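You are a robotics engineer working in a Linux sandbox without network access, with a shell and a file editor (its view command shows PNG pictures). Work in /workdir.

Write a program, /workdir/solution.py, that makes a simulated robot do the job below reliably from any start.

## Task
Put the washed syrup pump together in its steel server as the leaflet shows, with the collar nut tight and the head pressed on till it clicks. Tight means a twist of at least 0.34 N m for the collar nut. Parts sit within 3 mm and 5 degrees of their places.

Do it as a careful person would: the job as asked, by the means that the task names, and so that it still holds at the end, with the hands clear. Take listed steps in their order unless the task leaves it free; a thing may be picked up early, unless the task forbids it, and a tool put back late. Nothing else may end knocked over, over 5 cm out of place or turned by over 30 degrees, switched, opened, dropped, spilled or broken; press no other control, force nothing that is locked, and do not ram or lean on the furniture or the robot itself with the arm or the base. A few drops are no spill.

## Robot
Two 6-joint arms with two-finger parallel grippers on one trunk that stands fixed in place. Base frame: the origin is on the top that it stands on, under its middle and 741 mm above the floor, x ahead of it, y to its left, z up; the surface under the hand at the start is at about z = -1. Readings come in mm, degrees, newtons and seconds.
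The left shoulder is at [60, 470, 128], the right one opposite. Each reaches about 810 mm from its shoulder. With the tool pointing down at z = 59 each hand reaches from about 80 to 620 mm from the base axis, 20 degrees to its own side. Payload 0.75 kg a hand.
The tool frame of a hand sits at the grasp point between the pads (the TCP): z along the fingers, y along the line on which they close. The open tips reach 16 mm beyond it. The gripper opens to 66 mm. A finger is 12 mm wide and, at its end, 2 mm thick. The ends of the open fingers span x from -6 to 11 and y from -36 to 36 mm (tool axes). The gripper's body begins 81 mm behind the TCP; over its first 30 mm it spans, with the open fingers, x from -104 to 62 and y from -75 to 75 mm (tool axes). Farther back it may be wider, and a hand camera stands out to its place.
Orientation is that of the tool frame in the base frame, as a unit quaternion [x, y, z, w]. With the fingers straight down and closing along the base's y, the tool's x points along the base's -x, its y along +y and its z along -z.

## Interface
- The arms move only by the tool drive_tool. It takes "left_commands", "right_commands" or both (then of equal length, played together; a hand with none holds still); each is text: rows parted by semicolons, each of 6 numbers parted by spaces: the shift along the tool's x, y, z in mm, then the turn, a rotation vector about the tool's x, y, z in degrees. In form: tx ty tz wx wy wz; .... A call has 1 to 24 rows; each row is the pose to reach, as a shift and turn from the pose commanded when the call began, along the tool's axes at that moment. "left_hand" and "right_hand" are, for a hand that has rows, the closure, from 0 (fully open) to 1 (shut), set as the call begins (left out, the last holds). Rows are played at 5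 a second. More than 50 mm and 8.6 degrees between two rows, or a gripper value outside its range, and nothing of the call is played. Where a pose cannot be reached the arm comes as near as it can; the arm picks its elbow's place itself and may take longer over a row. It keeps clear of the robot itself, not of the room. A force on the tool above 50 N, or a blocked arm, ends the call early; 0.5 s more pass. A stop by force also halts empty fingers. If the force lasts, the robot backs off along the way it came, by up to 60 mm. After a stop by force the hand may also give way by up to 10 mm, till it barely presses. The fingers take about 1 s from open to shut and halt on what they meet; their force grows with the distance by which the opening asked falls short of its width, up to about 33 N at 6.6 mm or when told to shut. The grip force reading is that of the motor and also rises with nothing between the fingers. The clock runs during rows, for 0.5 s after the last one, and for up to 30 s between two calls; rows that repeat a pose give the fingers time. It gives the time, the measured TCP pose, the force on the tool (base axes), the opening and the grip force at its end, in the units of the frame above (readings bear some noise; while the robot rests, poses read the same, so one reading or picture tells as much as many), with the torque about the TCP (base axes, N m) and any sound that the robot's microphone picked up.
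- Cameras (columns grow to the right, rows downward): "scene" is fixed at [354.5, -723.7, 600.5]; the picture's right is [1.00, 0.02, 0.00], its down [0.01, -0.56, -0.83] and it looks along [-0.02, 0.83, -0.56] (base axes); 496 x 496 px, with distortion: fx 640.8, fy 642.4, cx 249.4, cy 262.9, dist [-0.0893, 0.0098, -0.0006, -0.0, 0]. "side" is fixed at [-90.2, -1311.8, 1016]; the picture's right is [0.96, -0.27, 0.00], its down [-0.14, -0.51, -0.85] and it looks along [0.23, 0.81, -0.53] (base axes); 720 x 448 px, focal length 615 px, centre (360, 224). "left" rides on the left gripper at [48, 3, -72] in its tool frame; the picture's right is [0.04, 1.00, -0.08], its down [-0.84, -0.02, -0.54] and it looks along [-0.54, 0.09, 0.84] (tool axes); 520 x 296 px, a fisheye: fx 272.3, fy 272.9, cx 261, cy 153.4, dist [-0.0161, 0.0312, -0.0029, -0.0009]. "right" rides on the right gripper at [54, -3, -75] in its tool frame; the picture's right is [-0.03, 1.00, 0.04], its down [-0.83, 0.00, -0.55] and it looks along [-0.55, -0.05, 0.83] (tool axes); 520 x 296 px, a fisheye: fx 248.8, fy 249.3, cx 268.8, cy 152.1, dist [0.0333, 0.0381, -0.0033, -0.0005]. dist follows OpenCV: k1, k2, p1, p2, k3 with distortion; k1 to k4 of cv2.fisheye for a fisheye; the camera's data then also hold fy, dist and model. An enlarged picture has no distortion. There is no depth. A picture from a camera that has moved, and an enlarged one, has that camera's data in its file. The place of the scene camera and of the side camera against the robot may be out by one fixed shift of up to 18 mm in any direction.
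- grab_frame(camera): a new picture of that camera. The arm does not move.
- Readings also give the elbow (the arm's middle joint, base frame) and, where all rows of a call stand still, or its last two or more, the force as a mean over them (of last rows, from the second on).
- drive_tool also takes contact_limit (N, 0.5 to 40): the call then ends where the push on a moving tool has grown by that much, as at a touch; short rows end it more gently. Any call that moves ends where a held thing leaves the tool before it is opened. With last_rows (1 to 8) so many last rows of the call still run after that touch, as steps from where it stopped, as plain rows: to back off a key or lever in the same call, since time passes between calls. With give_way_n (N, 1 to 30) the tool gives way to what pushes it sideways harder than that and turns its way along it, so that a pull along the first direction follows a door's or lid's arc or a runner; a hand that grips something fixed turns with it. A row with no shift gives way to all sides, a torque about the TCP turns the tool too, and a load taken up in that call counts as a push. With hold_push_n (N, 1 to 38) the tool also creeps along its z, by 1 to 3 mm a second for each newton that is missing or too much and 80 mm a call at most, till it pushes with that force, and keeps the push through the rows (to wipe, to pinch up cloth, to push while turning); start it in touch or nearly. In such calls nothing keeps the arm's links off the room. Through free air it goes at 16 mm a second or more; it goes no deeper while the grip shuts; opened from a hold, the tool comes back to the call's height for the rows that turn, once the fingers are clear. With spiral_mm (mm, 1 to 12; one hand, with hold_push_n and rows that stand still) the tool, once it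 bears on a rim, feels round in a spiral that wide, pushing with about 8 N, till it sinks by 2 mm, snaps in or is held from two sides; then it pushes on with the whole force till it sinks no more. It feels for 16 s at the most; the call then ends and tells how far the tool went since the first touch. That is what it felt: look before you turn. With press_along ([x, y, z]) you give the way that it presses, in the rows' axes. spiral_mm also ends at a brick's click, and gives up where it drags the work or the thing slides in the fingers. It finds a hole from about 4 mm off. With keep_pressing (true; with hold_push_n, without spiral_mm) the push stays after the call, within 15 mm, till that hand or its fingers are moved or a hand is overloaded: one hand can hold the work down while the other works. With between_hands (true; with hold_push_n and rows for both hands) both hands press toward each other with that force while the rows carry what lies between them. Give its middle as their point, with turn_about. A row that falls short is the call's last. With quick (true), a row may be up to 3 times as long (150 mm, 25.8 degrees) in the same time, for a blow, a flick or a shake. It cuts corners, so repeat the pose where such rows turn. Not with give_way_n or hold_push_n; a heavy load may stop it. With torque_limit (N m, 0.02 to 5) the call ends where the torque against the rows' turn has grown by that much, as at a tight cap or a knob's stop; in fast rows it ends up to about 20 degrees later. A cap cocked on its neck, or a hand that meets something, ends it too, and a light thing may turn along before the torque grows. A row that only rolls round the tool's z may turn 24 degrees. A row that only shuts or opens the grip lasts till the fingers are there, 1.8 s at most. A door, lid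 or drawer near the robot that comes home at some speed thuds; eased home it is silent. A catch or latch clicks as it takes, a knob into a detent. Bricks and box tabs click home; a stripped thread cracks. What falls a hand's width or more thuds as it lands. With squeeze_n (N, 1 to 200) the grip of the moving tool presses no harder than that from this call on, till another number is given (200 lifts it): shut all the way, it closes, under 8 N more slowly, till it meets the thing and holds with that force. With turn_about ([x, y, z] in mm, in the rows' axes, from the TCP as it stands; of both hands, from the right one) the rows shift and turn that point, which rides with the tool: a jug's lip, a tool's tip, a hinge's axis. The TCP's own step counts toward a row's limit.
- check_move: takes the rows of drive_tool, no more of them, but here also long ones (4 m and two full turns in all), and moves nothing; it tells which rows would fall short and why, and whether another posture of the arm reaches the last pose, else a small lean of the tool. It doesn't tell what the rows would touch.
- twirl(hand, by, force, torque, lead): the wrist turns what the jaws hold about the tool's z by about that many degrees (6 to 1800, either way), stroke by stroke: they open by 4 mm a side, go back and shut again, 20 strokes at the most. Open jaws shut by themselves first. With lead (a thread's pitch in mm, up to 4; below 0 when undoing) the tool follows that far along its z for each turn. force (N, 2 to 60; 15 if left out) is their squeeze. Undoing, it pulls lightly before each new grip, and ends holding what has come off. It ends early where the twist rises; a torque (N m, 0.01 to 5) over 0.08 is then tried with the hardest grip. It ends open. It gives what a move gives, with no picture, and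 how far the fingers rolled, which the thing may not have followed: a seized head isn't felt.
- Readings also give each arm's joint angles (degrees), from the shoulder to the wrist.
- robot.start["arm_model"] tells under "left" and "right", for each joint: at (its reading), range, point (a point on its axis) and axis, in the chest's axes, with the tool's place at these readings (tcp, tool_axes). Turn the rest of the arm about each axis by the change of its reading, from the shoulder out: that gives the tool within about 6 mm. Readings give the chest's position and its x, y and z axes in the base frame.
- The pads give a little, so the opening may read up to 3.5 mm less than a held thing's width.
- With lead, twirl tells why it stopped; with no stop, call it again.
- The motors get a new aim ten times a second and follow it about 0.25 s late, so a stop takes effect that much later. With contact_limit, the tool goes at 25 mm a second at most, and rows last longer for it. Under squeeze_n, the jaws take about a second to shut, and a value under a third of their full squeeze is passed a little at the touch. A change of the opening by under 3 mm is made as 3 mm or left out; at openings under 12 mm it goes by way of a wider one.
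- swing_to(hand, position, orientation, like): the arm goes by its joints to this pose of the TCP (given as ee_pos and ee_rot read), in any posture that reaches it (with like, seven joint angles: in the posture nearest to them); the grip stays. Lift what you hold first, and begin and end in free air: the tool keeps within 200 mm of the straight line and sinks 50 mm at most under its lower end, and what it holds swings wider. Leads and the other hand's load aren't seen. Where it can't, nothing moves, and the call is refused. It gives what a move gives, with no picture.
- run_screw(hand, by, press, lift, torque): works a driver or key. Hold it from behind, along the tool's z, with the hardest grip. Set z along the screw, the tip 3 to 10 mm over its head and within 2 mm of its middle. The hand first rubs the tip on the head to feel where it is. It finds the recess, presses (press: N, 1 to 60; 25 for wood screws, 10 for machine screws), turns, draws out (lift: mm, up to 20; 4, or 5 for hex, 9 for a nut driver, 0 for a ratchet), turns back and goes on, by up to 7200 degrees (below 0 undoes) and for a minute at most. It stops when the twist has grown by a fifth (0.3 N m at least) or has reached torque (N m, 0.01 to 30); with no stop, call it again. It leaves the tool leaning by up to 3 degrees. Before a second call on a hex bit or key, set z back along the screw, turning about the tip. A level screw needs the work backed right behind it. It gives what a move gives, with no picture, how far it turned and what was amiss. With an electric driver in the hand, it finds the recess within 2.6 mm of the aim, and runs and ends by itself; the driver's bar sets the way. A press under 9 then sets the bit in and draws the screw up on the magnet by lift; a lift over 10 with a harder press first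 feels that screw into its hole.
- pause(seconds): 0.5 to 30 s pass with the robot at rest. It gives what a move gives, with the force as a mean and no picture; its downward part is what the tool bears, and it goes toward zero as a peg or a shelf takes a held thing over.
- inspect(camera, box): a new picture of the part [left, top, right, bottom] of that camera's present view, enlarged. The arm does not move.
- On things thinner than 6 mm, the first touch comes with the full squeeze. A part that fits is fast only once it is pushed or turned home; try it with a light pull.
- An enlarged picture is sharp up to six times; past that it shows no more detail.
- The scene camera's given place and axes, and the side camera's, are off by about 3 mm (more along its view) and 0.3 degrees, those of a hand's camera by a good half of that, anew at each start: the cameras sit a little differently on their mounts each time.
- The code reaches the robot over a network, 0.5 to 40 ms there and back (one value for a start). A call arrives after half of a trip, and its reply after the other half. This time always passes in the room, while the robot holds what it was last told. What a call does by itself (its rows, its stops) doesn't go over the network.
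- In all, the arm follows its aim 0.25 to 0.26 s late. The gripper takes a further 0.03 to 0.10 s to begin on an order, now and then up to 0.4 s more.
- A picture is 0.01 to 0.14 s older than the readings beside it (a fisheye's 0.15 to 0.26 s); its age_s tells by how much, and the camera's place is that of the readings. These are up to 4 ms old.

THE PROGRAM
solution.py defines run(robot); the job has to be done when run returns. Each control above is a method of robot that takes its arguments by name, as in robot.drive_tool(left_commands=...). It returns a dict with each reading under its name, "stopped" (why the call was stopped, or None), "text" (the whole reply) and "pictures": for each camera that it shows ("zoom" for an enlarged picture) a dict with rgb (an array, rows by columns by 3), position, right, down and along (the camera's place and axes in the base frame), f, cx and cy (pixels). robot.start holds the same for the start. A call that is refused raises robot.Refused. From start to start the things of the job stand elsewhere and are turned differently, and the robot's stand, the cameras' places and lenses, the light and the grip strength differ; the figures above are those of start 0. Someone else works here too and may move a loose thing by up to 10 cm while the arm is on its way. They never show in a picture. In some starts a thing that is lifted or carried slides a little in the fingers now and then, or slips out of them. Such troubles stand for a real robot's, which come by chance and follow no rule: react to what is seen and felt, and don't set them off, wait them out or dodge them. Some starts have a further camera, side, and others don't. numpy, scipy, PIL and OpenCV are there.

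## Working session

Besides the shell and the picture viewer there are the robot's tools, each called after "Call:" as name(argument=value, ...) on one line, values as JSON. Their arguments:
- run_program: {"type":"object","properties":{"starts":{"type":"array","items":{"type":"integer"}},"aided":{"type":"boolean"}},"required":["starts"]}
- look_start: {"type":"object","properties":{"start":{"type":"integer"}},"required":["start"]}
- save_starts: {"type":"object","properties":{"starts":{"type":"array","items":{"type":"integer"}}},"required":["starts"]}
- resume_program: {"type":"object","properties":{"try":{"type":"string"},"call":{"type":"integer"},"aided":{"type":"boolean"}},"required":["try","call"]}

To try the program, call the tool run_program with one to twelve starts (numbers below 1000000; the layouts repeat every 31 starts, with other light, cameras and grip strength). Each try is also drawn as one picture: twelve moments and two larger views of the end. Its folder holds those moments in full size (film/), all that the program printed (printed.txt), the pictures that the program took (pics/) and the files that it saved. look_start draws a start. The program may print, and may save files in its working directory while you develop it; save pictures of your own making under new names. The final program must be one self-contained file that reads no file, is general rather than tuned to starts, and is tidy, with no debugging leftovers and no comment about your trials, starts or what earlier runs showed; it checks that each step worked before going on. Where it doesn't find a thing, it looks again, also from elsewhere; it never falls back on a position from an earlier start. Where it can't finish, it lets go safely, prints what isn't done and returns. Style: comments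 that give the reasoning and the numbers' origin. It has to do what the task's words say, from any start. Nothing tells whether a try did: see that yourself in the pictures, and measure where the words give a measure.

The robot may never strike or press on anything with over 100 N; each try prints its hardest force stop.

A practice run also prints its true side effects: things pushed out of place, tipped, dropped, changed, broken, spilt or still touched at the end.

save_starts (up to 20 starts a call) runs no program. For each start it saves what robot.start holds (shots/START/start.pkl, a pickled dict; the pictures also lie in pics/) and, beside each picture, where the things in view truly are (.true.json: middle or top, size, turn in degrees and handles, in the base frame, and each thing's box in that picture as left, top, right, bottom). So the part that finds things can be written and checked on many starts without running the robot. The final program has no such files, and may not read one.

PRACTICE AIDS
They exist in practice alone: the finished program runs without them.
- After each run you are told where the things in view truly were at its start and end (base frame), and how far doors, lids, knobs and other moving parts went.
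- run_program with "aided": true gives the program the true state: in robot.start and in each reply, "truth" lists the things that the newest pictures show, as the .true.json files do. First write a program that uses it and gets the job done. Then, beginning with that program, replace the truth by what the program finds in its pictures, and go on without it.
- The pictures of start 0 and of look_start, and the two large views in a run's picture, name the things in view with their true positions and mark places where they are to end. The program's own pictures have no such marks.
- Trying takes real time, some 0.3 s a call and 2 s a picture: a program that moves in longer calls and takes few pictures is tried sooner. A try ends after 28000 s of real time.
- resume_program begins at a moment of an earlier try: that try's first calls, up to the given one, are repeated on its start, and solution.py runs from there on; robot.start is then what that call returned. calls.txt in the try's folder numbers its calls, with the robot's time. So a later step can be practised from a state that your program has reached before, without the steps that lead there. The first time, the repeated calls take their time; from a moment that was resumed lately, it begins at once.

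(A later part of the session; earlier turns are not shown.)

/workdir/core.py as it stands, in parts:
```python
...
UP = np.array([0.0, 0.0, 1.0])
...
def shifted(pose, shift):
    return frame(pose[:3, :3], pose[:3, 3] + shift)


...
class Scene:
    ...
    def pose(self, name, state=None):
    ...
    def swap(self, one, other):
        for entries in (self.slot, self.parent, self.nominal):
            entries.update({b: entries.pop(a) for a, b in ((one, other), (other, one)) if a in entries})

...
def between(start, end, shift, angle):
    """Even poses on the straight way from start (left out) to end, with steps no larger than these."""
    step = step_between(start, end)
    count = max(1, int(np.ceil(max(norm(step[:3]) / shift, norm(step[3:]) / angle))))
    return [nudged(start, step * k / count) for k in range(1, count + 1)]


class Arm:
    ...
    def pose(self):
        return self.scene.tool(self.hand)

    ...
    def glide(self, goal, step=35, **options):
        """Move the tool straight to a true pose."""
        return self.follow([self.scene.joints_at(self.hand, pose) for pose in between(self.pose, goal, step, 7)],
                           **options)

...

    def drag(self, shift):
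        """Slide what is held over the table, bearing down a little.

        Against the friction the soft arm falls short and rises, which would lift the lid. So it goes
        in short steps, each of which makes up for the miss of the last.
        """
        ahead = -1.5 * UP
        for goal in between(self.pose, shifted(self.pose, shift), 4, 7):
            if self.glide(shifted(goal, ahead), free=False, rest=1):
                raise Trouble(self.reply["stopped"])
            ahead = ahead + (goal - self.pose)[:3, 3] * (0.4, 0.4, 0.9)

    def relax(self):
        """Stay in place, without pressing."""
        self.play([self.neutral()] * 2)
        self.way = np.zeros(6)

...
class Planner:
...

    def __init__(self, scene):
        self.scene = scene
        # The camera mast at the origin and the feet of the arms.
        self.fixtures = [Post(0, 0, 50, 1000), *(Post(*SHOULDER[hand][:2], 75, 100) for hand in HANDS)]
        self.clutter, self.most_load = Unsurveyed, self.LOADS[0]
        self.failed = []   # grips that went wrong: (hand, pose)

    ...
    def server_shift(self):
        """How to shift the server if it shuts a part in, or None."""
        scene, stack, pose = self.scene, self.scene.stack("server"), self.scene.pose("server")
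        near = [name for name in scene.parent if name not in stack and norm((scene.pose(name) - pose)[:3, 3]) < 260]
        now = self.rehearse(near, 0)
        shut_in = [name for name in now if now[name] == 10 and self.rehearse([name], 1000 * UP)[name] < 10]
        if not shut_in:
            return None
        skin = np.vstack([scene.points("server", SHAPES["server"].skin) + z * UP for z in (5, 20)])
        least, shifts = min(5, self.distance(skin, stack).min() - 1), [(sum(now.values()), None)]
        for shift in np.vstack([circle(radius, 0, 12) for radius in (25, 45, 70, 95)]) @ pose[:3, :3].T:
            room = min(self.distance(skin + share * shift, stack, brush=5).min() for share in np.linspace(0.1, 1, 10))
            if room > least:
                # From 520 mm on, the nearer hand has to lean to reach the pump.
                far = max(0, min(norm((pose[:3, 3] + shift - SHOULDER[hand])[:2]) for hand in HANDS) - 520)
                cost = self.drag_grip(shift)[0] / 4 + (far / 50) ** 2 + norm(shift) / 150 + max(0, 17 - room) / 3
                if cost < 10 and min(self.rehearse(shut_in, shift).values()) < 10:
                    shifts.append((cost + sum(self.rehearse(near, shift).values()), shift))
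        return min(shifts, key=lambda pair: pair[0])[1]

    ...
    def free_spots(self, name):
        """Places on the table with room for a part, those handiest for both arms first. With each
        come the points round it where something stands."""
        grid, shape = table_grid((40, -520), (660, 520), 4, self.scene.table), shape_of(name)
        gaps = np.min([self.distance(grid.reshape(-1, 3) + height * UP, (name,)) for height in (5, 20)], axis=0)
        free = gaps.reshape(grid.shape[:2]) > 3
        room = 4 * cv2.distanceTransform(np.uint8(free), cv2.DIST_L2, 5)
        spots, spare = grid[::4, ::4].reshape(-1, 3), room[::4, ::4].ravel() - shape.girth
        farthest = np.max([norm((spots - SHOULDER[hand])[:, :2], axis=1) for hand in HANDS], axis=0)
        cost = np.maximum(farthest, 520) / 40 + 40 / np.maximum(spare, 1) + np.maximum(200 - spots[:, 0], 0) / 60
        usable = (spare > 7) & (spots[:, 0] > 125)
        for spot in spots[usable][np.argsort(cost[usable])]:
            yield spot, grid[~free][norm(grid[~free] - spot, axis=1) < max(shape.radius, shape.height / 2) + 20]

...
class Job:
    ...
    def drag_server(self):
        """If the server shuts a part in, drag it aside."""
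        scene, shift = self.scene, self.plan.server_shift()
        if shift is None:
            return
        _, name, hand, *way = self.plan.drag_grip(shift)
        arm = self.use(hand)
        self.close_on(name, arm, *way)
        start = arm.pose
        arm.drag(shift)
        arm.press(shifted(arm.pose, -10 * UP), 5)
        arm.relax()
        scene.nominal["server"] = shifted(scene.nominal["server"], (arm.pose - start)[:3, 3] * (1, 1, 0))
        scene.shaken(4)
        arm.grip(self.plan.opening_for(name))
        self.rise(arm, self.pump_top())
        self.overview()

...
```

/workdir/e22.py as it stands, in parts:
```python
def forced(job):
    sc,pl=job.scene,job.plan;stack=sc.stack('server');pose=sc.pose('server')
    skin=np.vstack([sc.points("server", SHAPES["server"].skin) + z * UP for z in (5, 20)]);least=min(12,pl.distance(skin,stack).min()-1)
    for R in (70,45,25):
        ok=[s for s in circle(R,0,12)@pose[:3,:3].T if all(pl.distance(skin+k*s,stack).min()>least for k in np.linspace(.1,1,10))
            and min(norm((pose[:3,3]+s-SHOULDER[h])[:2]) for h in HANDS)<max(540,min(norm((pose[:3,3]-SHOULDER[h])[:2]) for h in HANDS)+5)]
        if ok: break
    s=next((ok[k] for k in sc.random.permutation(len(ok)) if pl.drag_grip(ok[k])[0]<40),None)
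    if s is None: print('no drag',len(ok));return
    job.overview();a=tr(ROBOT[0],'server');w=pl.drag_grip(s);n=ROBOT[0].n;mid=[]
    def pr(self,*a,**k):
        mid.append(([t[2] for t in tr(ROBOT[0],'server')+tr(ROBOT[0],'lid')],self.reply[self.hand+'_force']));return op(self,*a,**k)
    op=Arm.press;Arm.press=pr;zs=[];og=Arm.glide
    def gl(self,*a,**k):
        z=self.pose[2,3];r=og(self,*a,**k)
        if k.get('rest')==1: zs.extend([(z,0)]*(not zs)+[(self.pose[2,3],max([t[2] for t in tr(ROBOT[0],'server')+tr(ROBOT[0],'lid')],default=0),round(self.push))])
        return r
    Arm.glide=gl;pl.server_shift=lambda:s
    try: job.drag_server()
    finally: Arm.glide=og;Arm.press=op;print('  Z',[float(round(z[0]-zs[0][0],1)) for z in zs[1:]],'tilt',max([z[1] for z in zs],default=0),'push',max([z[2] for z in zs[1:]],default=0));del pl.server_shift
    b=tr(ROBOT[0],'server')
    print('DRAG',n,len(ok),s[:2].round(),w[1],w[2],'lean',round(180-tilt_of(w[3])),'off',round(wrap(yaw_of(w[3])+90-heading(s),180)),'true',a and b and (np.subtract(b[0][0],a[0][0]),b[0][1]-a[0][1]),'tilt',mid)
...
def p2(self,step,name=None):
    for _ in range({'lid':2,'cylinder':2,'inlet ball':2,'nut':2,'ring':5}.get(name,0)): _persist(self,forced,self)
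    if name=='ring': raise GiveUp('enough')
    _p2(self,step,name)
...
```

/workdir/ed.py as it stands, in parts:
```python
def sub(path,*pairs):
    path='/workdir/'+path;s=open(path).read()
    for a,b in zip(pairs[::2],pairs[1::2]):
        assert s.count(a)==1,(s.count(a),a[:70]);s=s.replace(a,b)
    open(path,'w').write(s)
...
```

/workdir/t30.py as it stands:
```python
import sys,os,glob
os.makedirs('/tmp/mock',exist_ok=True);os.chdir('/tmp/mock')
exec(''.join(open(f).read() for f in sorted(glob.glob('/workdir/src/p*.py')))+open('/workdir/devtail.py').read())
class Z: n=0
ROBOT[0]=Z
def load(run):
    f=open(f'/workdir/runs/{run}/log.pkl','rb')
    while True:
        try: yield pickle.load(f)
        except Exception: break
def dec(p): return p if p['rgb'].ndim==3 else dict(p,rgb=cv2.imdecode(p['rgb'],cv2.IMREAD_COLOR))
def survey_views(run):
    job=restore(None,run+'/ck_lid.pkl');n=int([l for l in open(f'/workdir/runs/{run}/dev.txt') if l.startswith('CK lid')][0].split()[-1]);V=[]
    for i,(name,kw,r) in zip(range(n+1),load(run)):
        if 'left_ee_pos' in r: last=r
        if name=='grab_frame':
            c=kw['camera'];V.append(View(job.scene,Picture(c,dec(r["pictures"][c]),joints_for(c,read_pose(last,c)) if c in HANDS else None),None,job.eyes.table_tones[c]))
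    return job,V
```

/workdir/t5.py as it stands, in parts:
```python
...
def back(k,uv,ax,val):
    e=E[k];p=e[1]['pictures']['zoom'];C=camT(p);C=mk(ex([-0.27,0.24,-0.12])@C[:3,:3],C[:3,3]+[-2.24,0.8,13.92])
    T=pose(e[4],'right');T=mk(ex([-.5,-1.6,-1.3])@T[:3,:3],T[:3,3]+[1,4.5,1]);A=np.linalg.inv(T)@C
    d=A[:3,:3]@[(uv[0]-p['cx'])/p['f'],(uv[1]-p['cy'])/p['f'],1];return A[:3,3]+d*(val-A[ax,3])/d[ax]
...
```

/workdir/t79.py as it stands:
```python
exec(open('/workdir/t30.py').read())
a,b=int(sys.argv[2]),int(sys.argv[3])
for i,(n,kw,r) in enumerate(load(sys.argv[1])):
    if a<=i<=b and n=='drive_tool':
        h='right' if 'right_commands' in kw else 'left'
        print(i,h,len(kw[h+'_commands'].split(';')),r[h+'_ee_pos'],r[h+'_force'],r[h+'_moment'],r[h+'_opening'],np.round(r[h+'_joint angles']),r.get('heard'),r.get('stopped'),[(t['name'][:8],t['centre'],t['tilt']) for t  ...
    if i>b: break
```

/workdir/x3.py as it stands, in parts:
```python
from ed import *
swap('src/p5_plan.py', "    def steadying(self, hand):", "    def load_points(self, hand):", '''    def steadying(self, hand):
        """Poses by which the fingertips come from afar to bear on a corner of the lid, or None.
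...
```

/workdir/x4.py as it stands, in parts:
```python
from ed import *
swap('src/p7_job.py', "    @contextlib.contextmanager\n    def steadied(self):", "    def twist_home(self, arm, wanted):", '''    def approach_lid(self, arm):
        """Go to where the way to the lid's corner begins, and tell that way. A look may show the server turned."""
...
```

Call:
run_program(starts=[333,313,341,356], aided=true)

```text
start 333: the program ran to its end; ended at 663 s after 472 calls; force stops 2, the hardest at 50 N; side effects: none; picture: runs/067_start333/film.png
truly, at the start (base frame, mm): syrup server middle [424.0, 6.0, 45.0], turned -32.0 degrees; server lid middle [235.0, 157.0, 10.0], turned 39.0 degrees; pump cylinder middle [367.0, 254.0, 46.0], turned 41.0 degrees; valve ball middle [452.0, -218.0, 1.0], turned -127.0 degrees; pump spring middle [510.0, -40.0, 17.0], turned -86.0 degrees; pump plunger middle [482.0, 106.0, 47.0], turned 119.0 degrees; portion ring middle [137.0, 52.0, 2.0], turned -39.0 degrees; valve ball middle [541.0, -93.0, 1.0], turned 134.0 degrees; collar nut middle [270.0, -179.0, 6.0], turned -61.0 degrees; pump head middle [158.0, -135.0, 10.0], turned 172.0 degrees; ball rest middle [237.0, -46.0, -1.0], turned -76.0 degrees; letter tile middle [371.0, 331.0, 1.0], turned -68.0 degrees; scrap tray middle [242.0, -324.0, 7.0], turned -131.0 degrees; letter tile middle [423.0, 379.0, 1.0], turned 29.0 degrees; letter tile middle [306.0, 403.0, 1.0], turned -105.0 degrees; leaflet middle [679.0, -27.0, 131.0], turned -91.0 degrees
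truly, at the end (base frame, mm): syrup server middle [375.0, 32.0, 45.0], turned -27.0 degrees; server lid middle [288.0, 133.0, 10.0], turned 62.0 degrees; pump cylinder middle [367.0, 254.0, 46.0], turned 41.0 degrees; valve ball middle [452.0, -218.0, 1.0], turned -127.0 degrees; pump spring middle [510.0, -40.0, 17.0], turned -86.0 degrees; pump plunger middle [482.0, 106.0, 47.0], turned 119.0 degrees; portion ring middle [137.0, 52.0, 2.0], turned -39.0 degrees; valve ball middle [541.0, -93.0, 1.0], turned 134.0 degrees; collar nut middle [270.0, -179.0, 6.0], turned -61.0 degrees; pump head middle [158.0, -135.0, 10.0], turned 172.0 degrees; letter tile middle [223.0, 514.0, 1.0], turned -129.0 degrees; letter tile middle [313.0, 477.0, 1.0], turned -124.0 degrees; letter tile middle [237.0, 437.0, 1.0], turned 13.0 degrees; letter tile middle [413.0, 471.0, 1.0], turned -136.0 degrees; letter tile middle [306.0, 403.0, 1.0], turned -105.0 degrees; leaflet middle [543.0, -480.0, 131.0], turned -65.0 degrees
  Z [-0.1, -0.2, -0.1, 0.1, -0.1, 0.0, 0.2, 0.1, -0.1, -0.0, 0.2, 0.1, 0.1, 0.0, -0.1, 0.1, 0.1, 0.1] tilt 2 push 3
DRAG 82 4 [-62. -33.] server right lean 0 off 30 true (array([-57., -32.,   0.]), -5.0) tilt [([1, 0], [17.6, 8.7, -0.4])]
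  Z [-0.1, 0.3, 1.6, 2.4, 3.0, 2.6, 1.9, -0.0, 0.5, -0.4, -0.6, -0.6, -0.6, -0.5, -0.6, -0.7, -0.8, -0.7] tilt 6 push 12
DRAG 132 3 [ 8. 69.] server left lean 5 off -30 true (array([10., 58.,  0.]), 10.0) tilt [([6, 0], [4.0, -24.3, 4.0])]
  Z [0.5, 1.3, 2.9, 4.1, 5.6, 6.2, 6.4, 6.7, 7.4, 8.1, 8.9] tilt 13 push 30
Trying again: stopped in row 4 (right hand): the force on the tool passed its limit at 50 N (the readings are from after the stop); the commanded pose is now the measured one.
#271 None TROUBLE stopped in row 4 (right hand): the force on the tool passed its limit at 50 N (the reading
  Z [0.4, 1.1, 2.1, 4.4, 5.7, 7.3, 7.8, 8.1, 7.0, 8.0] tilt 13 push 32
Trying again: stopped in row 3 (left hand): the force on the tool passed its limit at 50 N (the readings are from after the stop); the commanded pose is now the measured one.
#307 None TROUBLE stopped in row 3 (left hand): the force on the tool passed its limit at 50 N (the readings
  Z [0.7, 1.5, 2.1, 2.7, 2.7, 2.3, 1.7, 1.9, -0.1, -0.4, -0.3, -0.6, -0.6, -0.8, -0.8, -0.9, -1.1, -1.3] tilt 5 push 26
Trying again: the server is not where it was.
#359 None TROUBLE the server is not where it was
  Z [] tilt 0 push 0
Trying again: the lid is not where it was.
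#377 None TROUBLE the lid is not where it was
Trying again: the server is not where it was.
#393 None TROUBLE the server is not where it was
Trying again: the server is not where it was.
#416 None TROUBLE the server is not where it was
Trying again: the server is not where it was.
#441 None TROUBLE the server is not where it was
Not done: cylinder, inlet ball, spring, plunger, nut, ring, outlet ball, head (the server is not where it was).

start 313: the program ran to its end; ended at 1619 s after 1208 calls; force stops 0; side effects: none; picture: runs/067_start313/film.png
truly, at the start (base frame, mm): syrup server middle [407.0, -51.0, 44.0], turned -80.0 degrees; server lid middle [373.0, 96.0, 10.0], turned -76.0 degrees; pump cylinder middle [353.0, -237.0, 45.0], turned -154.0 degrees; valve ball middle [539.0, -107.0, 1.0], turned 84.0 degrees; pump spring middle [445.0, 238.0, 16.0], turned 17.0 degrees; pump plunger middle [235.0, -153.0, 46.0], turned 123.0 degrees; portion ring middle [422.0, -210.0, 1.0], turned -88.0 degrees; valve ball middle [290.0, -244.0, 1.0], turned 97.0 degrees; collar nut middle [175.0, -18.0, 6.0], turned 17.0 degrees; pump head middle [115.0, -205.0, 9.0], turned -51.0 degrees; ball rest middle [290.0, -85.0, -2.0], turned 110.0 degrees; letter tile middle [322.0, 276.0, 2.0], turned -111.0 degrees; letter tile middle [210.0, 273.0, 2.0], turned -109.0 degrees; letter tile middle [424.0, 310.0, 2.0], turned 53.0 degrees; letter tile middle [373.0, 364.0, 2.0], turned -109.0 degrees; scrap tray middle [302.0, -449.0, 6.0], turned -112.0 degrees
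truly, at the end (base frame, mm): syrup server middle [405.0, -84.0, 44.0], turned -52.0 degrees; server lid middle [405.0, -85.0, 101.0], turned -52.0 degrees; pump cylinder middle [405.0, -85.0, 74.0], turned -132.0 degrees; valve ball middle [539.0, -107.0, 1.0], turned 84.0 degrees; pump spring middle [405.0, -87.0, 57.0], turned 7.0 degrees; pump plunger middle [405.0, -85.0, 131.0], turned 129.0 degrees; portion ring middle [422.0, -210.0, 1.0], turned -88.0 degrees; valve ball middle [405.0, -85.0, 35.0], turned 141.0 degrees; collar nut middle [405.0, -85.0, 118.0], turned 103.0 degrees; pump head middle [115.0, -205.0, 9.0], turned -51.0 degrees; scrap tray middle [302.0, -449.0, 6.0], turned -112.0 degrees; letter board middle [383.0, 674.0, 3.0], turned -103.0 degrees; letter tile middle [295.0, 424.0, 2.0], turned -77.0 degrees; letter tile middle [410.0, 421.0, 2.0], turned -66.0 degrees; letter tile middle [209.0, 368.0, 2.0], turned -20.0 degrees; letter tile middle [373.0, 364.0, 2.0], turned -109.0 degrees
,  35.,   0.]), -1.0) tilt [([0, 0], [-1.8, -10.8, 2.1])]
  Z [-0.1, -0.2, -0.5, -0.7, -0.9, -1.0, -1.2, -1.2, -0.9, -0.9, -0.6, -0.7, 0.7, -0.6, -0.5, -0.5, -0.5, -0.3] tilt 0 push 5
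DRAG 237 1 [ 66. -24.] lid right lean 0 off -5 true (array([ 65., -24.,   0.]), 8.0) tilt [([0, 0], [-9.8, -5.0, -6.2])]
  Z [0.0, 0.0, 0.0, 0.0, -0.1, -0.1, -0.3, -0.5, -0.4, -0.7, -0.9, -0.9, -1.0, -0.5, 3.3, 0.2, -0.6, -0.6] tilt 0 push 3
DRAG 287 1 [-54.  45.] lid right lean 0 off -7 true (array([-53.,  46.,   0.]), 6.0) tilt [([0, 0], [8.2, 3.9, -0.9])]
  Z [0.2, -0.0, 0.1, -0.4, -0.1, -0.3, -0.2, -0.6, -0.4, -0.4, -0.4, -0.6] tilt 0 push 2
DRAG 419 1 [ 20. -40.] cylinder right lean 0 off -6 true (array([ 21., -39.,   0.]), 4.0) tilt [([0, 0], [-4.2, 2.4, -0.5])]
  Z [-0.1, -0.1, -0.7, -0.7, -1.1, -1.2, -1.3, -1.4, -1.3, -1.2, -1.2, -0.7] tilt 0 push 10
DRAG 458 1 [-22.  39.] cylinder right lean 0 off 1 true (array([-24.,  40.,   0.]), 0.0) tilt [([0, 0], [-3.8, -9.8, -1.0])]
  Z [0.1, 0.1, -0.1, -0.1, -0.0, -0.0, -0.0, -0.3, -0.3, -0.3, -0.4, -0.4] tilt 0 push 2
DRAG 662 1 [ 22. -39.] cylinder right lean 0 off 6 true (array([ 25., -41.,   0.]), -7.0) tilt [([0, 0], [5.5, 10.9, 1.4])]
  Z [-0.1, -0.1, -1.1, -0.8, -1.2, -1.3, -1.4, -1.6, -1.5, -1.4, -0.6, 0.1] tilt 1 push 5
DRAG 709 1 [-18.  41.] cylinder right lean 0 off -8 true (array([-18.,  41.,   0.]), 7.0) tilt [([0, 1], [-4.5, -10.2, -3.1])]
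The nut is tight: the twist reads 0.53 N m.
  Z [0.2, 0.3, 0.9, 0.6, 0.2, 0.0, -0.1, -0.3, -0.4, -0.5, -0.3, -0.6] tilt 1 push 9
DRAG 980 1 [ 23. -39.] nut right lean 0 off 5 true (array([ 22., -37.,   0.]), 1.0) tilt [([0, 0], [2.4, 11.0, 2.2])]
  Z [-0.1, -0.2, 0.0, -0.3, -0.2, -0.3, -0.3, -0.5, -0.6, -0.6, -0.5, -0.6] tilt 0 push 3
DRAG 1030 1 [-23.  39.] nut right lean 0 off 0 true (array([-22.,  38.,   0.]), 1.0) tilt [([0, 0], [-1.0, -8.6, 0.7])]
  Z [0.3, 0.5, 0.8, 0.8, 0.4, 0.5, 0.6, 0.3, 0.0, 0.1, 0.6, -0.1] tilt 1 push 12
DRAG 1073 1 [ 24. -38.] nut right lean 0 off 4 true (array([ 26., -41.,   0.]), 1.0) tilt [([0, 0], [3.1, 11.2, 2.8])]
  Z [0.0, -0.2, -0.3, -0.7, -0.7, -0.7, -0.5, -0.7, -0.7, -0.7, -0.4, -0.7] tilt 0 push 7
DRAG 1120 1 [-25.  38.] nut right lean 0 off -3 true (array([-24.,  36.,   0.]), 2.0) tilt [([0, 0], [-1.9, -10.4, -2.3])]
  Z [0.1, -0.1, -0.3, -0.3, -0.5, -0.4, -0.4] tilt 0 push 1
DRAG 1160 2 [  2. -25.] nut right lean 0 off -1 true (array([  1., -21.,   0.]), 3.0) tilt [([0, 0], [4.2, 11.5, 0.4])]
Not done: ring, outlet ball, head (enough).

start 341: the program ran to its end; ended at 1668 s after 1248 calls; force stops 0; side effects: pump server on the floor; pump lid on the floor; pump barrel on the floor; pump spring on the floor; pump plunger on the floor; pump ball1 on the floor; picture: runs/067_start341/film.png
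truly, at the start (base frame, mm): syrup server middle [210.0, -220.0, 48.0], turned 171.0 degrees; server lid middle [376.0, 213.0, 14.0], turned 129.0 degrees; pump cylinder middle [425.0, -15.0, 49.0], turned 98.0 degrees; valve ball middle [278.0, 126.0, 6.0], turned 143.0 degrees; pump spring middle [514.0, 163.0, 21.0], turned 98.0 degrees; pump plunger middle [325.0, 95.0, 50.0], turned 1.0 degrees; portion ring middle [374.0, -103.0, 6.0], turned -32.0 degrees; valve ball middle [211.0, -37.0, 6.0], turned 92.0 degrees; collar nut middle [409.0, -187.0, 10.0], turned -19.0 degrees; pump head middle [151.0, 29.0, 14.0], turned -66.0 degrees; ball rest middle [291.0, -3.0, 3.0], turned -94.0 degrees; scrap tray middle [334.0, -402.0, 9.0], turned -107.0 degrees; leaflet middle [652.0, 49.0, 123.0], turned -87.0 degrees; letter tile middle [293.0, 342.0, 6.0], turned -58.0 degrees; leaflet middle [597.0, -492.0, 123.0], turned -119.0 degrees; letter tile middle [206.0, 345.0, 6.0], turned -100.0 degrees
truly, at the end (base frame, mm): syrup server middle [-135.0, 129.0, -680.0], turned -105.0 degrees; server lid middle [-141.0, -239.0, -688.0], turned -146.0 degrees; pump cylinder middle [-129.0, -258.0, -701.0], turned -121.0 degrees; valve ball middle [278.0, 126.0, 6.0], turned 143.0 degrees; pump spring middle [-121.0, -269.0, -711.0], turned -147.0 degrees; pump plunger middle [-156.0, -218.0, -673.0], turned 150.0 degrees; portion ring middle [374.0, -103.0, 6.0], turned -32.0 degrees; collar nut middle [-149.0, -228.0, -679.0], turned -115.0 degrees; pump head middle [151.0, 29.0, 14.0], turned -66.0 degrees; letter tile middle [204.0, 481.0, 6.0], turned -95.0 degrees; letter tile middle [342.0, 465.0, 6.0], turned -128.0 degrees; letter board middle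 [338.0, 704.0, 8.0], turned -87.0 degrees; letter tile middle [416.0, 483.0, 6.0], turned -83.0 degrees; letter tile middle [222.0, 407.0, 6.0], turned -1.0 degrees; scrap tray middle [334.0, -402.0, 9.0], turned -107.0 degrees; letter tile middle [385.0, 403.0, 6.0], turned 25.0 degrees

  Z [-0.2, -0.4, -0.4, -0.4, 0.0, -0.5, 0.2, 0.3, -0.5, 0.5, -0.2, -0.2, -0.6, 0.7, 0.4, -0.2, -0.5, 0.0] tilt 0 push 11
DRAG 273 9 [ 69. -10.] lid right lean 0 off 2 true (array([ 69., -10.,   0.]), -1.0) tilt [([0, 0], [-4.6, 2.1, -4.1])]
  Z [0.2, 0.6, 0.1, -0.2, -0.3, -0.4, -0.7, -0.5, -0.0, 0.6, 0.2, 0.4, 0.2, -0.1, -0.1, -0.2, -0.2, -0.0] tilt 1 push 3
DRAG 383 11 [ 55. -43.] cylinder right lean 0 off 4 true (array([ 55., -43.,   0.]), -3.0) tilt [([0, 0], [-2.2, 8.4, -0.7])]
  Z [-0.3, -0.8, -1.1, -0.8, -0.8, -0.1, 0.2, -0.2, 0.2, -0.4, 0.3, 0.2, -0.2, 0.4, 0.2, -0.1, -0.2, -0.3] tilt 1 push 5
DRAG 430 10 [15. 68.] cylinder right lean 0 off -5 true (array([15., 69.,  0.]), 2.0) tilt [([0, 1], [-2.8, -9.3, -2.5])]
  Z [-0.2, -0.5, -0.9, -0.7, -0.6, -0.7, -0.2, -0.4, 0.1, 0.2, -0.3, 1.5, 0.1, -0.0, 1.8, -0.1, -1.1, 1.4] tilt 1 push 4
DRAG 638 7 [-69.  12.] cylinder right lean 0 off -4 true (array([-68.,  12.,   0.]), 3.0) tilt [([0, 1], [5.4, -2.5, -4.8])]
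  Z [-0.5, -0.9, -0.7, -0.5, -0.4, -0.5, 0.1, -0.2, 0.1, 0.6, -0.1, -0.0, -0.3, -0.1, 0.3, 0.3, -0.2, 0.0] tilt 1 push 2
DRAG 686 9 [64. 28.] cylinder right lean 0 off 4 true (array([64., 28.,  0.]), -5.0) tilt [([0, 1], [-7.3, -7.0, -1.7])]
The nut is tight: the twist reads 0.54 N m.
  Z [0.7, 1.6, -0.2, -0.7, -0.8, -0.3, -0.6, -0.8, -0.6, -0.6, -0.6, -0.2, -0.3, -0.1, 0.1, -0.4, -0.4, -0.3] tilt 1 push 9
DRAG 955 5 [-66. -22.] nut right lean 0 off 2 true (array([-67., -22.,   0.]), 0.0) tilt [([0, 0], [5.9, 8.9, -1.7])]
  Z [0.0, 0.1, -0.4, -0.7, -0.6, -0.6, -0.6, -0.5, -0.6, -0.3, -0.6, 0.2, 0.6, 0.2, -0.1, -0.3, -0.1, -0.3] tilt 0 push 4
DRAG 1006 7 [-67. -22.] nut right lean 5 off -5 true (array([-66., -20.,   0.]), -3.0) tilt [([0, 0], [6.4, 6.1, -1.8])]
  Z [1.0, -0.1, -0.1, -0.2, -0.3, -0.5, -0.5, -0.5, -0.7, -0.6, -0.5, -0.3, -0.4, -0.3, 0.2, 0.3, 0.0, 0.3] tilt 1 push 5
DRAG 1056 8 [-49. -50.] nut right lean 0 off 8 true (array([-50., -51.,   0.]), 2.0) tilt [([0, 0], [2.7, 6.1, -4.7])]
  Z [0.9, 1.2, 0.1, -0.3, -0.4, -0.4, -0.6, -0.6, -0.4, -0.3, -0.2, -0.0, -0.1, 0.1, 1.7, 0.3, 0.4, -0.1] tilt 2 push 11
DRAG 1102 10 [-48. -51.] nut right lean 0 off 1 true (array([-42., -48.,   0.]), 0.0) tilt [([2, 2], [6.6, 6.5, 10.8])]
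  Z [0.1, 0.3, -0.1, -0.4, -0.5, -0.5, -0.2, -0.4, 0.1, 0.4, -0.6, 0.5, 0.3, -0.1, -0.1, 0.4, -0.2, 0.3] tilt 8 push 17
Trying again: the server is not where it was.
#1192 None TROUBLE the server is not where it was
no drag 1
Not done: ring, outlet ball, head (enough).

start 356: the program ran to its end; ended at 1724 s after 1277 calls; force stops 0; side effects: none; picture: runs/067_start356/film.png
truly, at the start (base frame, mm): syrup server middle [358.0, 201.0, 38.0], turned -87.0 degrees; server lid middle [272.0, 439.0, 5.0], turned -40.0 degrees; pump cylinder middle [403.0, -10.0, 39.0], turned -103.0 degrees; valve ball middle [363.0, 119.0, -3.0], turned 93.0 degrees; pump spring middle [496.0, 522.0, 11.0], turned 82.0 degrees; pump plunger middle [418.0, 343.0, 39.0], turned -128.0 degrees; portion ring middle [157.0, 231.0, -3.0], turned -19.0 degrees; valve ball middle [126.0, 64.0, -3.0], turned -108.0 degrees; collar nut middle [332.0, -133.0, 2.0], turned 90.0 degrees; pump head middle [246.0, 2.0, 5.0], turned -69.0 degrees; leaflet middle [509.0, -296.0, 124.0], turned -90.0 degrees; ball rest middle [246.0, 213.0, -5.0], turned -93.0 degrees; letter tile middle [362.0, 557.0, -2.0], turned -128.0 degrees; letter tile middle [229.0, 568.0, -2.0], turned -83.0 degrees; letter tile middle [290.0, 614.0, -2.0], turned -140.0 degrees; letter tile middle [411.0, 607.0, -2.0], turned 17.0 degrees
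truly, at the end (base frame, mm): syrup server middle [430.0, 109.0, 38.0], turned -99.0 degrees; server lid middle [431.0, 108.0, 91.0], turned -99.0 degrees; pump cylinder middle [431.0, 109.0, 66.0], turned -88.0 degrees; pump spring middle [430.0, 108.0, 50.0], turned 18.0 degrees; pump plunger middle [431.0, 109.0, 119.0], turned -159.0 degrees; portion ring middle [157.0, 231.0, -3.0], turned -19.0 degrees; valve ball middle [126.0, 64.0, -3.0], turned -108.0 degrees; collar nut middle [431.0, 108.0, 107.0], turned 159.0 degrees; pump head middle [246.0, 2.0, 5.0], turned -69.0 degrees; letter tile middle [290.0, 614.0, -2.0], turned -140.0 degrees; letter tile middle [229.0, 568.0, -2.0], turned -83.0 degrees; letter tile middle [362.0, 557.0, -2.0], turned -128.0 degrees; letter tile middle [175.0, 635.0, -2.0], turned -34.0 degrees; letter tile middle [411.0, 607.0, -2.0], turned 17.0 degrees; letter tile middle [359.0, 705.0, -2.0], turned -76.0 degrees; letter tile middle [215.0, 718.0, -2.0], turned -51.0 degrees
0.3, -0.6, -0.2, -0.4, -0.6, -0.2, 0.1, -0.5, 0.2, -0.3, -0.1, 0.3, -0.1, 0.1, 0.1] tilt 1 push 3
DRAG 270 3 [-62.  33.] lid left lean 0 off -5 true (array([-61.,  33.,   0.]), 0.0) tilt [([0, 0], [7.7, -4.9, -0.7])]
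  Z [-0.2, -0.5, -0.4, -0.5, -0.7, -0.7, -0.6, -0.8, -0.5, 0.3, 0.0, -0.1, -0.4, 0.2, -0.5, 0.2, -0.3, 0.0] tilt 1 push 3
DRAG 382 4 [ 62. -32.] cylinder left lean 0 off -6 true (array([ 64., -33.,   0.]), 1.0) tilt [([0, 0], [-7.6, 5.8, -1.1])]
  Z [0.1, 0.1, -0.2, 0.1, 0.0, 0.0, 0.0, -0.1, 0.0, -0.1, 0.0, -0.1, -0.2, -0.0, 0.1, 0.1, 0.2, 0.1] tilt 0 push 1
DRAG 430 3 [  4. -70.] cylinder left lean 0 off -6 true (array([  6., -73.,   0.]), 1.0) tilt [([0, 0], [-7.1, 9.8, -1.2])]
  Z [0.5, 0.3, -0.3, -0.4, -0.4, -0.4, -0.2, -0.3, -0.3, -0.4, -0.4, -0.4, -0.4, -0.3, -0.2, -0.2, -0.2, -0.2] tilt 1 push 3
DRAG 663 5 [-70.  -6.] cylinder left lean 0 off 2 true (array([-71.,  -6.,   0.]), 0.0) tilt [([0, 0], [9.4, -5.7, -0.1])]
  Z [-0.2, -0.1, -0.2, -0.3, -0.3, -0.2, -0.3, -0.3, -0.4, -0.4, -0.4, -0.3, 0.0, -0.2, -0.2, -0.2, 0.1, -0.2] tilt 0 push 1
DRAG 715 7 [-39.  58.] cylinder left lean 0 off -3 true (array([-38.,  57.,   0.]), 0.0) tilt [([0, 0], [7.3, -5.8, 1.1])]
The nut is tight: the twist reads 0.53 N m.
  Z [-0.0, 0.1, -0.2, -0.2, -0.3, -0.2, -0.2, -0.1, -0.2, -0.1, -0.4, -0.4, -0.1, -0.1, -0.3, -0.1, -0.2, -0.4] tilt 0 push 5
DRAG 1031 7 [ 28. -64.] nut left lean 0 off -6 true (array([ 28., -63.,   0.]), -2.0) tilt [([0, 0], [-6.9, 8.9, 0.1])]
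  Z [0.1, -0.1, 0.0, -0.3, -0.5, -0.2, -0.4, -0.5, -0.6, -0.6, -0.3, -0.2, 1.6, -0.2, -0.4, -0.6, -0.3, -0.2] tilt 0 push 6
DRAG 1077 7 [43. 55.] nut left lean 0 off 7 true (array([43., 55.,  0.]), 2.0) tilt [([0, 0], [2.0, -5.7, -1.8])]
  Z [-0.3, -0.3, -0.4, -0.4, -0.1, -0.3, 0.0, -0.2, -0.4, -0.1, 0.1, -0.1, -0.2, -0.1, 0.1, -0.2, -0.0, -0.3] tilt 0 push 2
DRAG 1129 9 [-56.  42.] nut left lean 0 off -1 true (array([-56.,  41.,   0.]), -1.0) tilt [([0, 0], [7.5, -4.8, -0.3])]
  Z [0.0, 0.3, 0.0, 0.1, -0.1, 0.0, -0.0, -0.2, -0.1, -0.1, -0.2, 0.0, -0.1, 0.1, -0.0, -0.1, 0.1, 0.1] tilt 0 push 10
DRAG 1183 9 [ -8. -70.] nut left lean 0 off -1 true (array([ -8., -68.,   0.]), -1.0) tilt [([0, 0], [-4.5, 8.0, -1.4])]
  Z [-0.0, 0.1, -0.1, -0.1, -0.1, -0.3, -0.2, -0.2, -0.1, -0.2, -0.0, -0.3, -0.4, -0.4, 0.0, -0.4, -0.4, -0.0] tilt 0 push 3
DRAG 1228 7 [ 55. -43.] nut left lean 0 off -7 true (array([ 56., -44.,   0.]), -1.0) tilt [([0, 0], [-9.5, 8.7, 0.2])]
Not done: ring, outlet ball, head (enough).
```

```bash
cd /workdir && cp final_v13.py solution.py; python3 t79.py 067_start333 256 272 | cut -c1-260; python3 t79.py 067_start341 1168 1186 | cut -c1-260; python3 - <<'E'
import glob,json
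xs={}
for f in glob.glob('/workdir/shots/*/pics/*.true.json')+glob.glob('/workdir/shots/*/*.true.json'):
    d=json.load(open(f)); d=d if isinstance(d,list) else d.get('things',d)
    for t in d:
        if isinstance(t,dict) and 'centre' in t: xs.setdefault(t['name'],set()).add(tuple(t['centre'][:2]))
for k,v in xs.items(): print(k,len(v),min(p[0] for p in v),max(p[0] for p in v),min(p[1] for p in v),max(p[1] for p in v))
E
grep -n -A6 "def weight_of" core.py
```

```text
256 right 4 [376.2, 30.4, 117.4] [-4.2, -8.7, -2.2] [0.1, -0.08, 0.01] 61.0 [ 64.  45.   0.  45. -20.  80.  54.] None None [('syrup se', [377.0, 32.0, 45.0], 0), ('server l', [377.0, 32.0, 102.0], 0)]
257 right 4 [377.6, 33.9, 117.6] [-3.6, -9.2, -1.4] [-0.09, 0.02, -0.03] 61.0 [ 64.  45.   0.  45. -20.  79.  54.] None None [('syrup se', [377.0, 32.0, 45.0], 0), ('server l', [377.0, 32.0, 102.0], 0)]
258 right 4 [378.4, 36.0, 118.0] [-0.9, -2.0, 0.6] [-0.15, 0.09, -0.05] 61.0 [ 64.  45.   0.  45. -20.  78.  54.] None None [('syrup se', [377.0, 32.0, 45.0], 0), ('server l', [377.0, 32.0, 102.0], 0)]
259 right 4 [377.7, 34.1, 117.4] [-3.6, -6.4, -1.4] [0.13, -0.05, 0.05] 61.0 [ 64.  45.   0.  45. -20.  79.  54.] None None [('syrup se', [377.0, 32.0, 45.0], 0), ('server l', [377.0, 32.0, 102.0], 0)]
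260 right 5 [377.7, 34.1, 117.4] [-2.7, -6.0, -0.4] [0.08, 0.07, 0.03] 43.2 [ 64.  45.   0.  45. -20.  79.  54.] None None [('syrup se', [377.0, 32.0, 45.0], 0), ('server l', [377.0, 32.0, 102.0], 0)]
261 right 2 [376.9, 33.3, 117.9] [7.0, 15.5, 2.0] [-0.03, 0.04, -0.08] 43.2 [ 64.  44.   0.  47. -20.  78.  54.] None None [('syrup se', [377.0, 32.0, 45.0], 0), ('server l', [377.0, 31.0, 103.0], 1)]
262 right 2 [375.8, 31.1, 118.7] [8.2, 18.4, 2.1] [0.11, 0.03, -0.12] 43.2 [ 64.  42.   0.  50. -20.  76.  55.] None None [('syrup se', [376.0, 31.0, 46.0], 1), ('server l', [376.0, 29.0, 103.0], 1)]
263 right 2 [374.7, 28.8, 120.2] [7.9, 20.3, 1.7] [0.52, -0.04, 0.04] 43.2 [ 64.  41.   0.  52. -20.  74.  55.] None None [('syrup se', [376.0, 30.0, 47.0], 3), ('server l', [375.0, 27.0, 105.0], 3)]
264 right 2 [373.2, 25.6, 121.3] [5.9, 21.2, 2.9] [0.47, 0.0, -0.15] 43.2 [ 64.  39.   0.  54. -19.  73.  55.] None None [('syrup se', [375.0, 29.0, 49.0], 4), ('server l', [374.0, 25.0, 106.0], 4)]
265 right 2 [371.5, 22.7, 122.7] [4.7, 22.8, 4.4] [0.58, 0.03, -0.04] 43.2 [ 64.  37.   0.  57. -19.  71.  55.] None None [('syrup se', [375.0, 28.0, 50.0], 6), ('server l', [372.0, 22.0, 107.0], 6)]
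266 right 2 [371.0, 20.6, 123.3] [1.9, 23.1, 11.0] [0.5, 0.06, -0.17] 43.2 [ 64.  36.   0.  59. -19.  69.  55.] None None [('syrup se', [374.0, 27.0, 51.0], 7), ('server l', [371.0, 20.0, 108.0], 7)]
267 right 3 [370.0, 19.2, 123.4] [0.0, 24.5, 18.8] [0.37, 0.05, -0.21] 43.0 [ 64.  35.   0.  62. -19.  66.  55.] None None [('syrup se', [374.0, 26.0, 52.0], 7), ('server l', [371.0, 19.0, 108.0], 7)]
268 right 3 [369.5, 18.1, 123.6] [-1.9, 27.7, 22.7] [0.46, 0.07, -0.08] 42.9 [ 64.  34.   0.  64. -19.  64.  54.] None None [('syrup se', [373.0, 25.0, 52.0], 8), ('server l', [370.0, 18.0, 109.0], 8)]
269 right 3 [368.1, 16.2, 124.2] [-3.3, 29.4, 26.6] [0.68, 0.12, -0.15] 42.8 [ 63.  32.   0.  67. -19.  62.  54.] None None [('syrup se', [373.0, 24.0, 53.0], 9), ('server l', [369.0, 16.0, 109.0], 9)]
270 right 4 [366.7, 13.5, 124.8] [-3.2, 31.3, 30.0] [0.69, 0.32, -0.27] 42.6 [ 63.  30.   0.  70. -19.  60.  54.] None None [('syrup se', [372.0, 23.0, 54.0], 10), ('server l', [367.0, 13.0, 110.0], 10)]
271 right 4 [363.9, 8.5, 125.5] [2.0, 2.2, -3.4] [0.13, -0.11, 0.04] 42.6 [ 63.  28.   0.  73. -19.  57.  54.] None stopped in row 4 (right hand): the force on the tool passed its limit at 50 N (the readings are from after the stop); the commanded pose is now 
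272 right 2 [363.8, 8.7, 125.9] [3.3, 2.8, -1.6] [0.09, -0.15, -0.05] 42.6 [ 63.  28.   0.  73. -19.  57.  54.] None None [('syrup se', [370.0, 21.0, 56.0], 13), ('server l', [365.0, 9.0, 113.0], 13)]
1168 right 2 [-23.5, -262.0, 129.3] [6.6, -0.7, -1.6] [0.26, -0.5, 0.03] 52.0 [112. -21.   0. 130.   0.  72.   7.] None None [('syrup se', [-20.0, -256.0, 48.0], 3), ('server l', [-23.0, -257.0, 104.0], 3)]
1169 right 2 [-27.0, -263.4, 129.6] [5.1, 4.1, 1.7] [0.04, -0.49, 0.03] 52.0 [112. -21.   0. 130.   1.  73.   8.] None None [('syrup se', [-23.0, -257.0, 48.0], 3), ('server l', [-26.0, -259.0, 104.0], 3)]
1170 right 2 [-33.8, -266.2, 129.4] [1.6, 2.8, -3.0] [0.04, -0.1, 0.06] 52.0 [114. -21.   0. 130.   1.  72.   9.] None None [('syrup se', [-30.0, -261.0, 47.0], 3), ('server l', [-33.0, -261.0, 105.0], 2)]
1171 right 2 [-36.1, -266.7, 130.0] [2.6, -2.0, -3.8] [0.18, -0.05, 0.03] 52.0 [114. -20.   0. 130.   1.  73.   9.] None None [('syrup se', [-32.0, -262.0, 47.0], 3), ('server l', [-36.0, -262.0, 105.0], 2)]
1172 right 2 [-38.6, -267.5, 130.2] [1.6, 3.5, -0.7] [-0.07, -0.12, 0.02] 52.0 [115. -20.   0. 130.   1.  73.  10.] None None [('syrup se', [-34.0, -262.0, 47.0], 3), ('server l', [-38.0, -263.0, 105.0], 2)]
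1173 right 2 [-41.2, -267.9, 129.2] [2.5, -1.5, 3.4] [0.02, -0.39, 0.0] 52.0 [116. -20.   0. 130.   1.  73.  11.] None None [('syrup se', [-37.0, -263.0, 47.0], 3), ('server l', [-41.0, -263.0, 104.0], 2)]
1174 right 2 [-46.1, -268.5, 130.3] [1.9, -0.7, -2.1] [-0.09, -0.26, 0.03] 52.0 [117. -20.   0. 130.   1.  72.  12.] None None [('syrup se', [-41.0, -263.0, 47.0], 4), ('server l', [-46.0, -264.0, 105.0], 2)]
1175 right 2 [-48.9, -269.3, 130.1] [4.0, 0.0, 7.8] [-0.02, -0.39, 0.03] 52.0 [118. -20.   0. 130.   1.  72.  12.] None None [('syrup se', [-43.0, -264.0, 46.0], 5), ('server l', [-49.0, -264.0, 105.0], 2)]
1176 right 2 [-51.6, -270.2, 129.6] [2.7, 1.1, 9.1] [-0.08, -0.42, 0.08] 52.0 [118. -20.   0. 130.   1.  72.  13.] None None [('syrup se', [-45.0, -265.0, 46.0], 5), ('server l', [-51.0, -265.0, 105.0], 3)]
1177 right 2 [-56.3, -272.4, 129.7] [2.7, -0.5, -1.7] [0.3, -0.13, 0.05] 52.0 [119. -20.   0. 130.   1.  73.  14.] None None [('syrup se', [-48.0, -267.0, 46.0], 6), ('server l', [-56.0, -268.0, 105.0], 3)]
1178 right 2 [-59.4, -273.8, 130.2] [-0.5, 5.2, 1.5] [-0.05, -0.42, -0.01] 52.0 [120. -20.   0. 130.   1.  72.  15.] None None [('syrup se', [-50.0, -268.0, 46.0], 6), ('server l', [-59.0, -269.0, 105.0], 3)]
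1179 right 2 [-63.5, -275.3, 129.5] [1.8, 0.0, 7.9] [0.04, -0.44, 0.11] 52.0 [121. -20.   0. 130.   1.  72.  16.] None None [('syrup se', [-53.0, -270.0, 45.0], 7), ('server l', [-64.0, -270.0, 105.0], 3)]
1180 right 2 [-68.7, -276.4, 130.0] [0.8, -1.2, 2.1] [0.18, -0.4, 0.07] 52.0 [122. -19.   0. 129.   2.  72.  17.] None None [('syrup se', [-56.0, -271.0, 45.0], 8), ('server l', [-69.0, -271.0, 106.0], 3)]
1181 right 2 [-68.7, -276.4, 130.0] [1.0, -1.7, 2.8] [0.12, -0.48, 0.01] 52.0 [122. -19.   0. 129.   2.  72.  17.] None None [('syrup se', [-56.0, -271.0, 45.0], 8), ('server l', [-69.0, -271.0, 106.0], 3)]
1182 right 2 [-68.7, -276.4, 130.0] [0.5, -1.4, 2.9] [0.11, -0.49, 0.03] 52.0 [122. -19.   0. 129.   2.  72.  17.] None None [('syrup se', [-56.0, -271.0, 45.0], 8), ('server l', [-69.0, -271.0, 106.0], 3)]
1183 right 2 [-69.1, -276.3, 130.0] [0.7, -2.1, 5.5] [-0.05, -0.52, -0.03] 52.0 [122. -19.   0. 129.   2.  72.  17.] None None [('syrup se', [-56.0, -271.0, 45.0], 8), ('server l', [-69.0, -271.0, 106.0], 3)]
1184 right 2 [-69.4, -275.7, 129.5] [1.0, -0.6, 8.4] [-0.24, -0.7, -0.03] 52.0 [122. -19.   0. 129.   2.  72.  17.] None None [('syrup se', [-57.0, -271.0, 45.0], 8), ('server l', [-70.0, -271.0, 105.0], 3)]
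1185 right 2 [-69.6, -275.7, 129.7] [0.6, -1.7, -2.6] [0.24, -0.05, 0.07] 52.0 [122. -19.   0. 129.   2.  72.  17.] None None [('syrup se', [-57.0, -271.0, 45.0], 8), ('server l', [-70.0, -271.0, 105.0], 3)]
1186 right 5 [-70.9, -276.4, 129.9] [-1.1, -2.6, -2.4] [0.08, 0.07, -0.02] 66.0 [122. -19.   0. 129.   2.  72.  17.] None None [('syrup se', [-62.0, -271.0, 43.0], 14), ('server l', [-75.0, -272.0, 103.0], 9)]
syrup server 19 210.0 467.0 -392.0 324.0
server lid 20 140.0 509.0 -117.0 439.0
pump cylinder 22 151.0 550.0 -237.0 317.0
valve ball 38 92.0 578.0 -313.0 336.0
pump spring 19 255.0 548.0 -32.0 522.0
pump plunger 21 196.0 521.0 -470.0 343.0
portion ring 20 127.0 557.0 -388.0 231.0
collar nut 20 109.0 484.0 -353.0 180.0
pump head 19 107.0 468.0 -482.0 169.0
ball rest 19 221.0 295.0 -194.0 213.0
letter tile 80 170.0 541.0 133.0 629.0
scrap tray 17 194.0 335.0 -549.0 -165.0
leaflet 15 509.0 687.0 -579.0 199.0
letter board 3 341.0 366.0 471.0 589.0
206:def weight_of(name):
207-    """The steel lid weighs from 2 to 5 N; the other parts are light."""
208-    return 4.5 if name == "lid" else 0.5 if name else 0.0
209-
210-
211-def read_pose(reply, hand):
212-    return frame(Rotation.from_quat(reply[hand + "_ee_rot"]).as_matrix(), reply[hand + "_ee_pos"])
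```

```bash
cd /workdir && grep -n "def drag" src/*.py && python3 - <<'E'
from ed import *
swap('src/p4_arms.py','    def drag(self, shift):','    def relax(self):','''    def drag(self, shift, lift):
        """Slide what is held over the table, with the hand raised by lift. If it tips instead, go back.

        Against the friction the soft arm falls short and rises, so each short step makes up for the last one's miss.
        """
        start, ahead = self.pose, np.zeros(3)
        raised = shifted(start, lift * UP)
        for goal in [raised, *between(raised, shifted(raised, shift), 4, 7)]:
            stopped = self.glide(shifted(goal, ahead), free=False, rest=1)
            miss = (self.pose - goal)[:3, 3]
            if stopped or miss[2] > 3.8:   # half the depth of the lid's lip
                self.glide(start, step=4, free=False)
                return
            ahead -= miss * (0.4, 0.4, 0.8)

''')
sub('src/p7_job.py','''        arm.drag(shift)
''','''        arm.drag(shift, lift=4 if name == "server" else -0.3)   # raised it slides easily, but a lid would come off
''')
sub('src/p5_plan.py','''            if room > least:
''','''            if room > least and pose[0, 3] + shift[0] > self.NEAREST:
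''','''(spots[:, 0] > 125)''','''(spots[:, 0] > self.NEAREST)''','''
    def __init__(self, scene):
        self.scene = scene
        # The camera mast''','''    NEAREST = 125     # least x at which a thing is left: clear of the table's edge and of the arms' feet

    def __init__(self, scene):
        self.scene = scene
        # The camera mast''')
s=open('/workdir/e22.py').read()
s=s.replace("{'lid':2,'cylinder':2,'inlet ball':2,'nut':2,'ring':5}","{'lid':5,'cylinder':3}").replace("if name=='ring': raise","if name=='cylinder': raise").replace("            and min(norm","            and pose[0,3]+s[0]>125 and min(norm")
s=s.replace("[float(round(z[0]-zs[0][0],1)) for z in zs[1:]]","' '.join(f'{z[0]-zs[0][0]:.0f}' for z in zs[1:])")
open('/workdir/e23.py','w').write(s)
E
python3 build.py e23.py; python3 -c "import ast;ast.parse(open('solution.py').read())"; awk 'length>120{print FILENAME": "FNR}' core.py; grep -n -B4 -A3 "NEAREST = " core.py
```

```text
src/p4_arms.py:151:    def drag(self, shift):
src/p5_plan.py:310:    def drag_grip(self, shift):
src/p7_job.py:279:    def drag_server(self):
1242-
1243-    LEANS = (0, 5, 10, 15, 20, 26, 32, 38)
1244-    LOADS = (10.8, 11.3, 11.8)   # N m: what the shoulder surely lifts, and what it may if nothing else goes
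1245-    BACK_OFF = 45.0   # along the fingers: there the camera has the part in full view, and near
1246:    NEAREST = 125     # least x at which a thing is left: clear of the table's edge and of the arms' feet
1247-
1248-    def __init__(self, scene):
1249-        self.scene = scene
```

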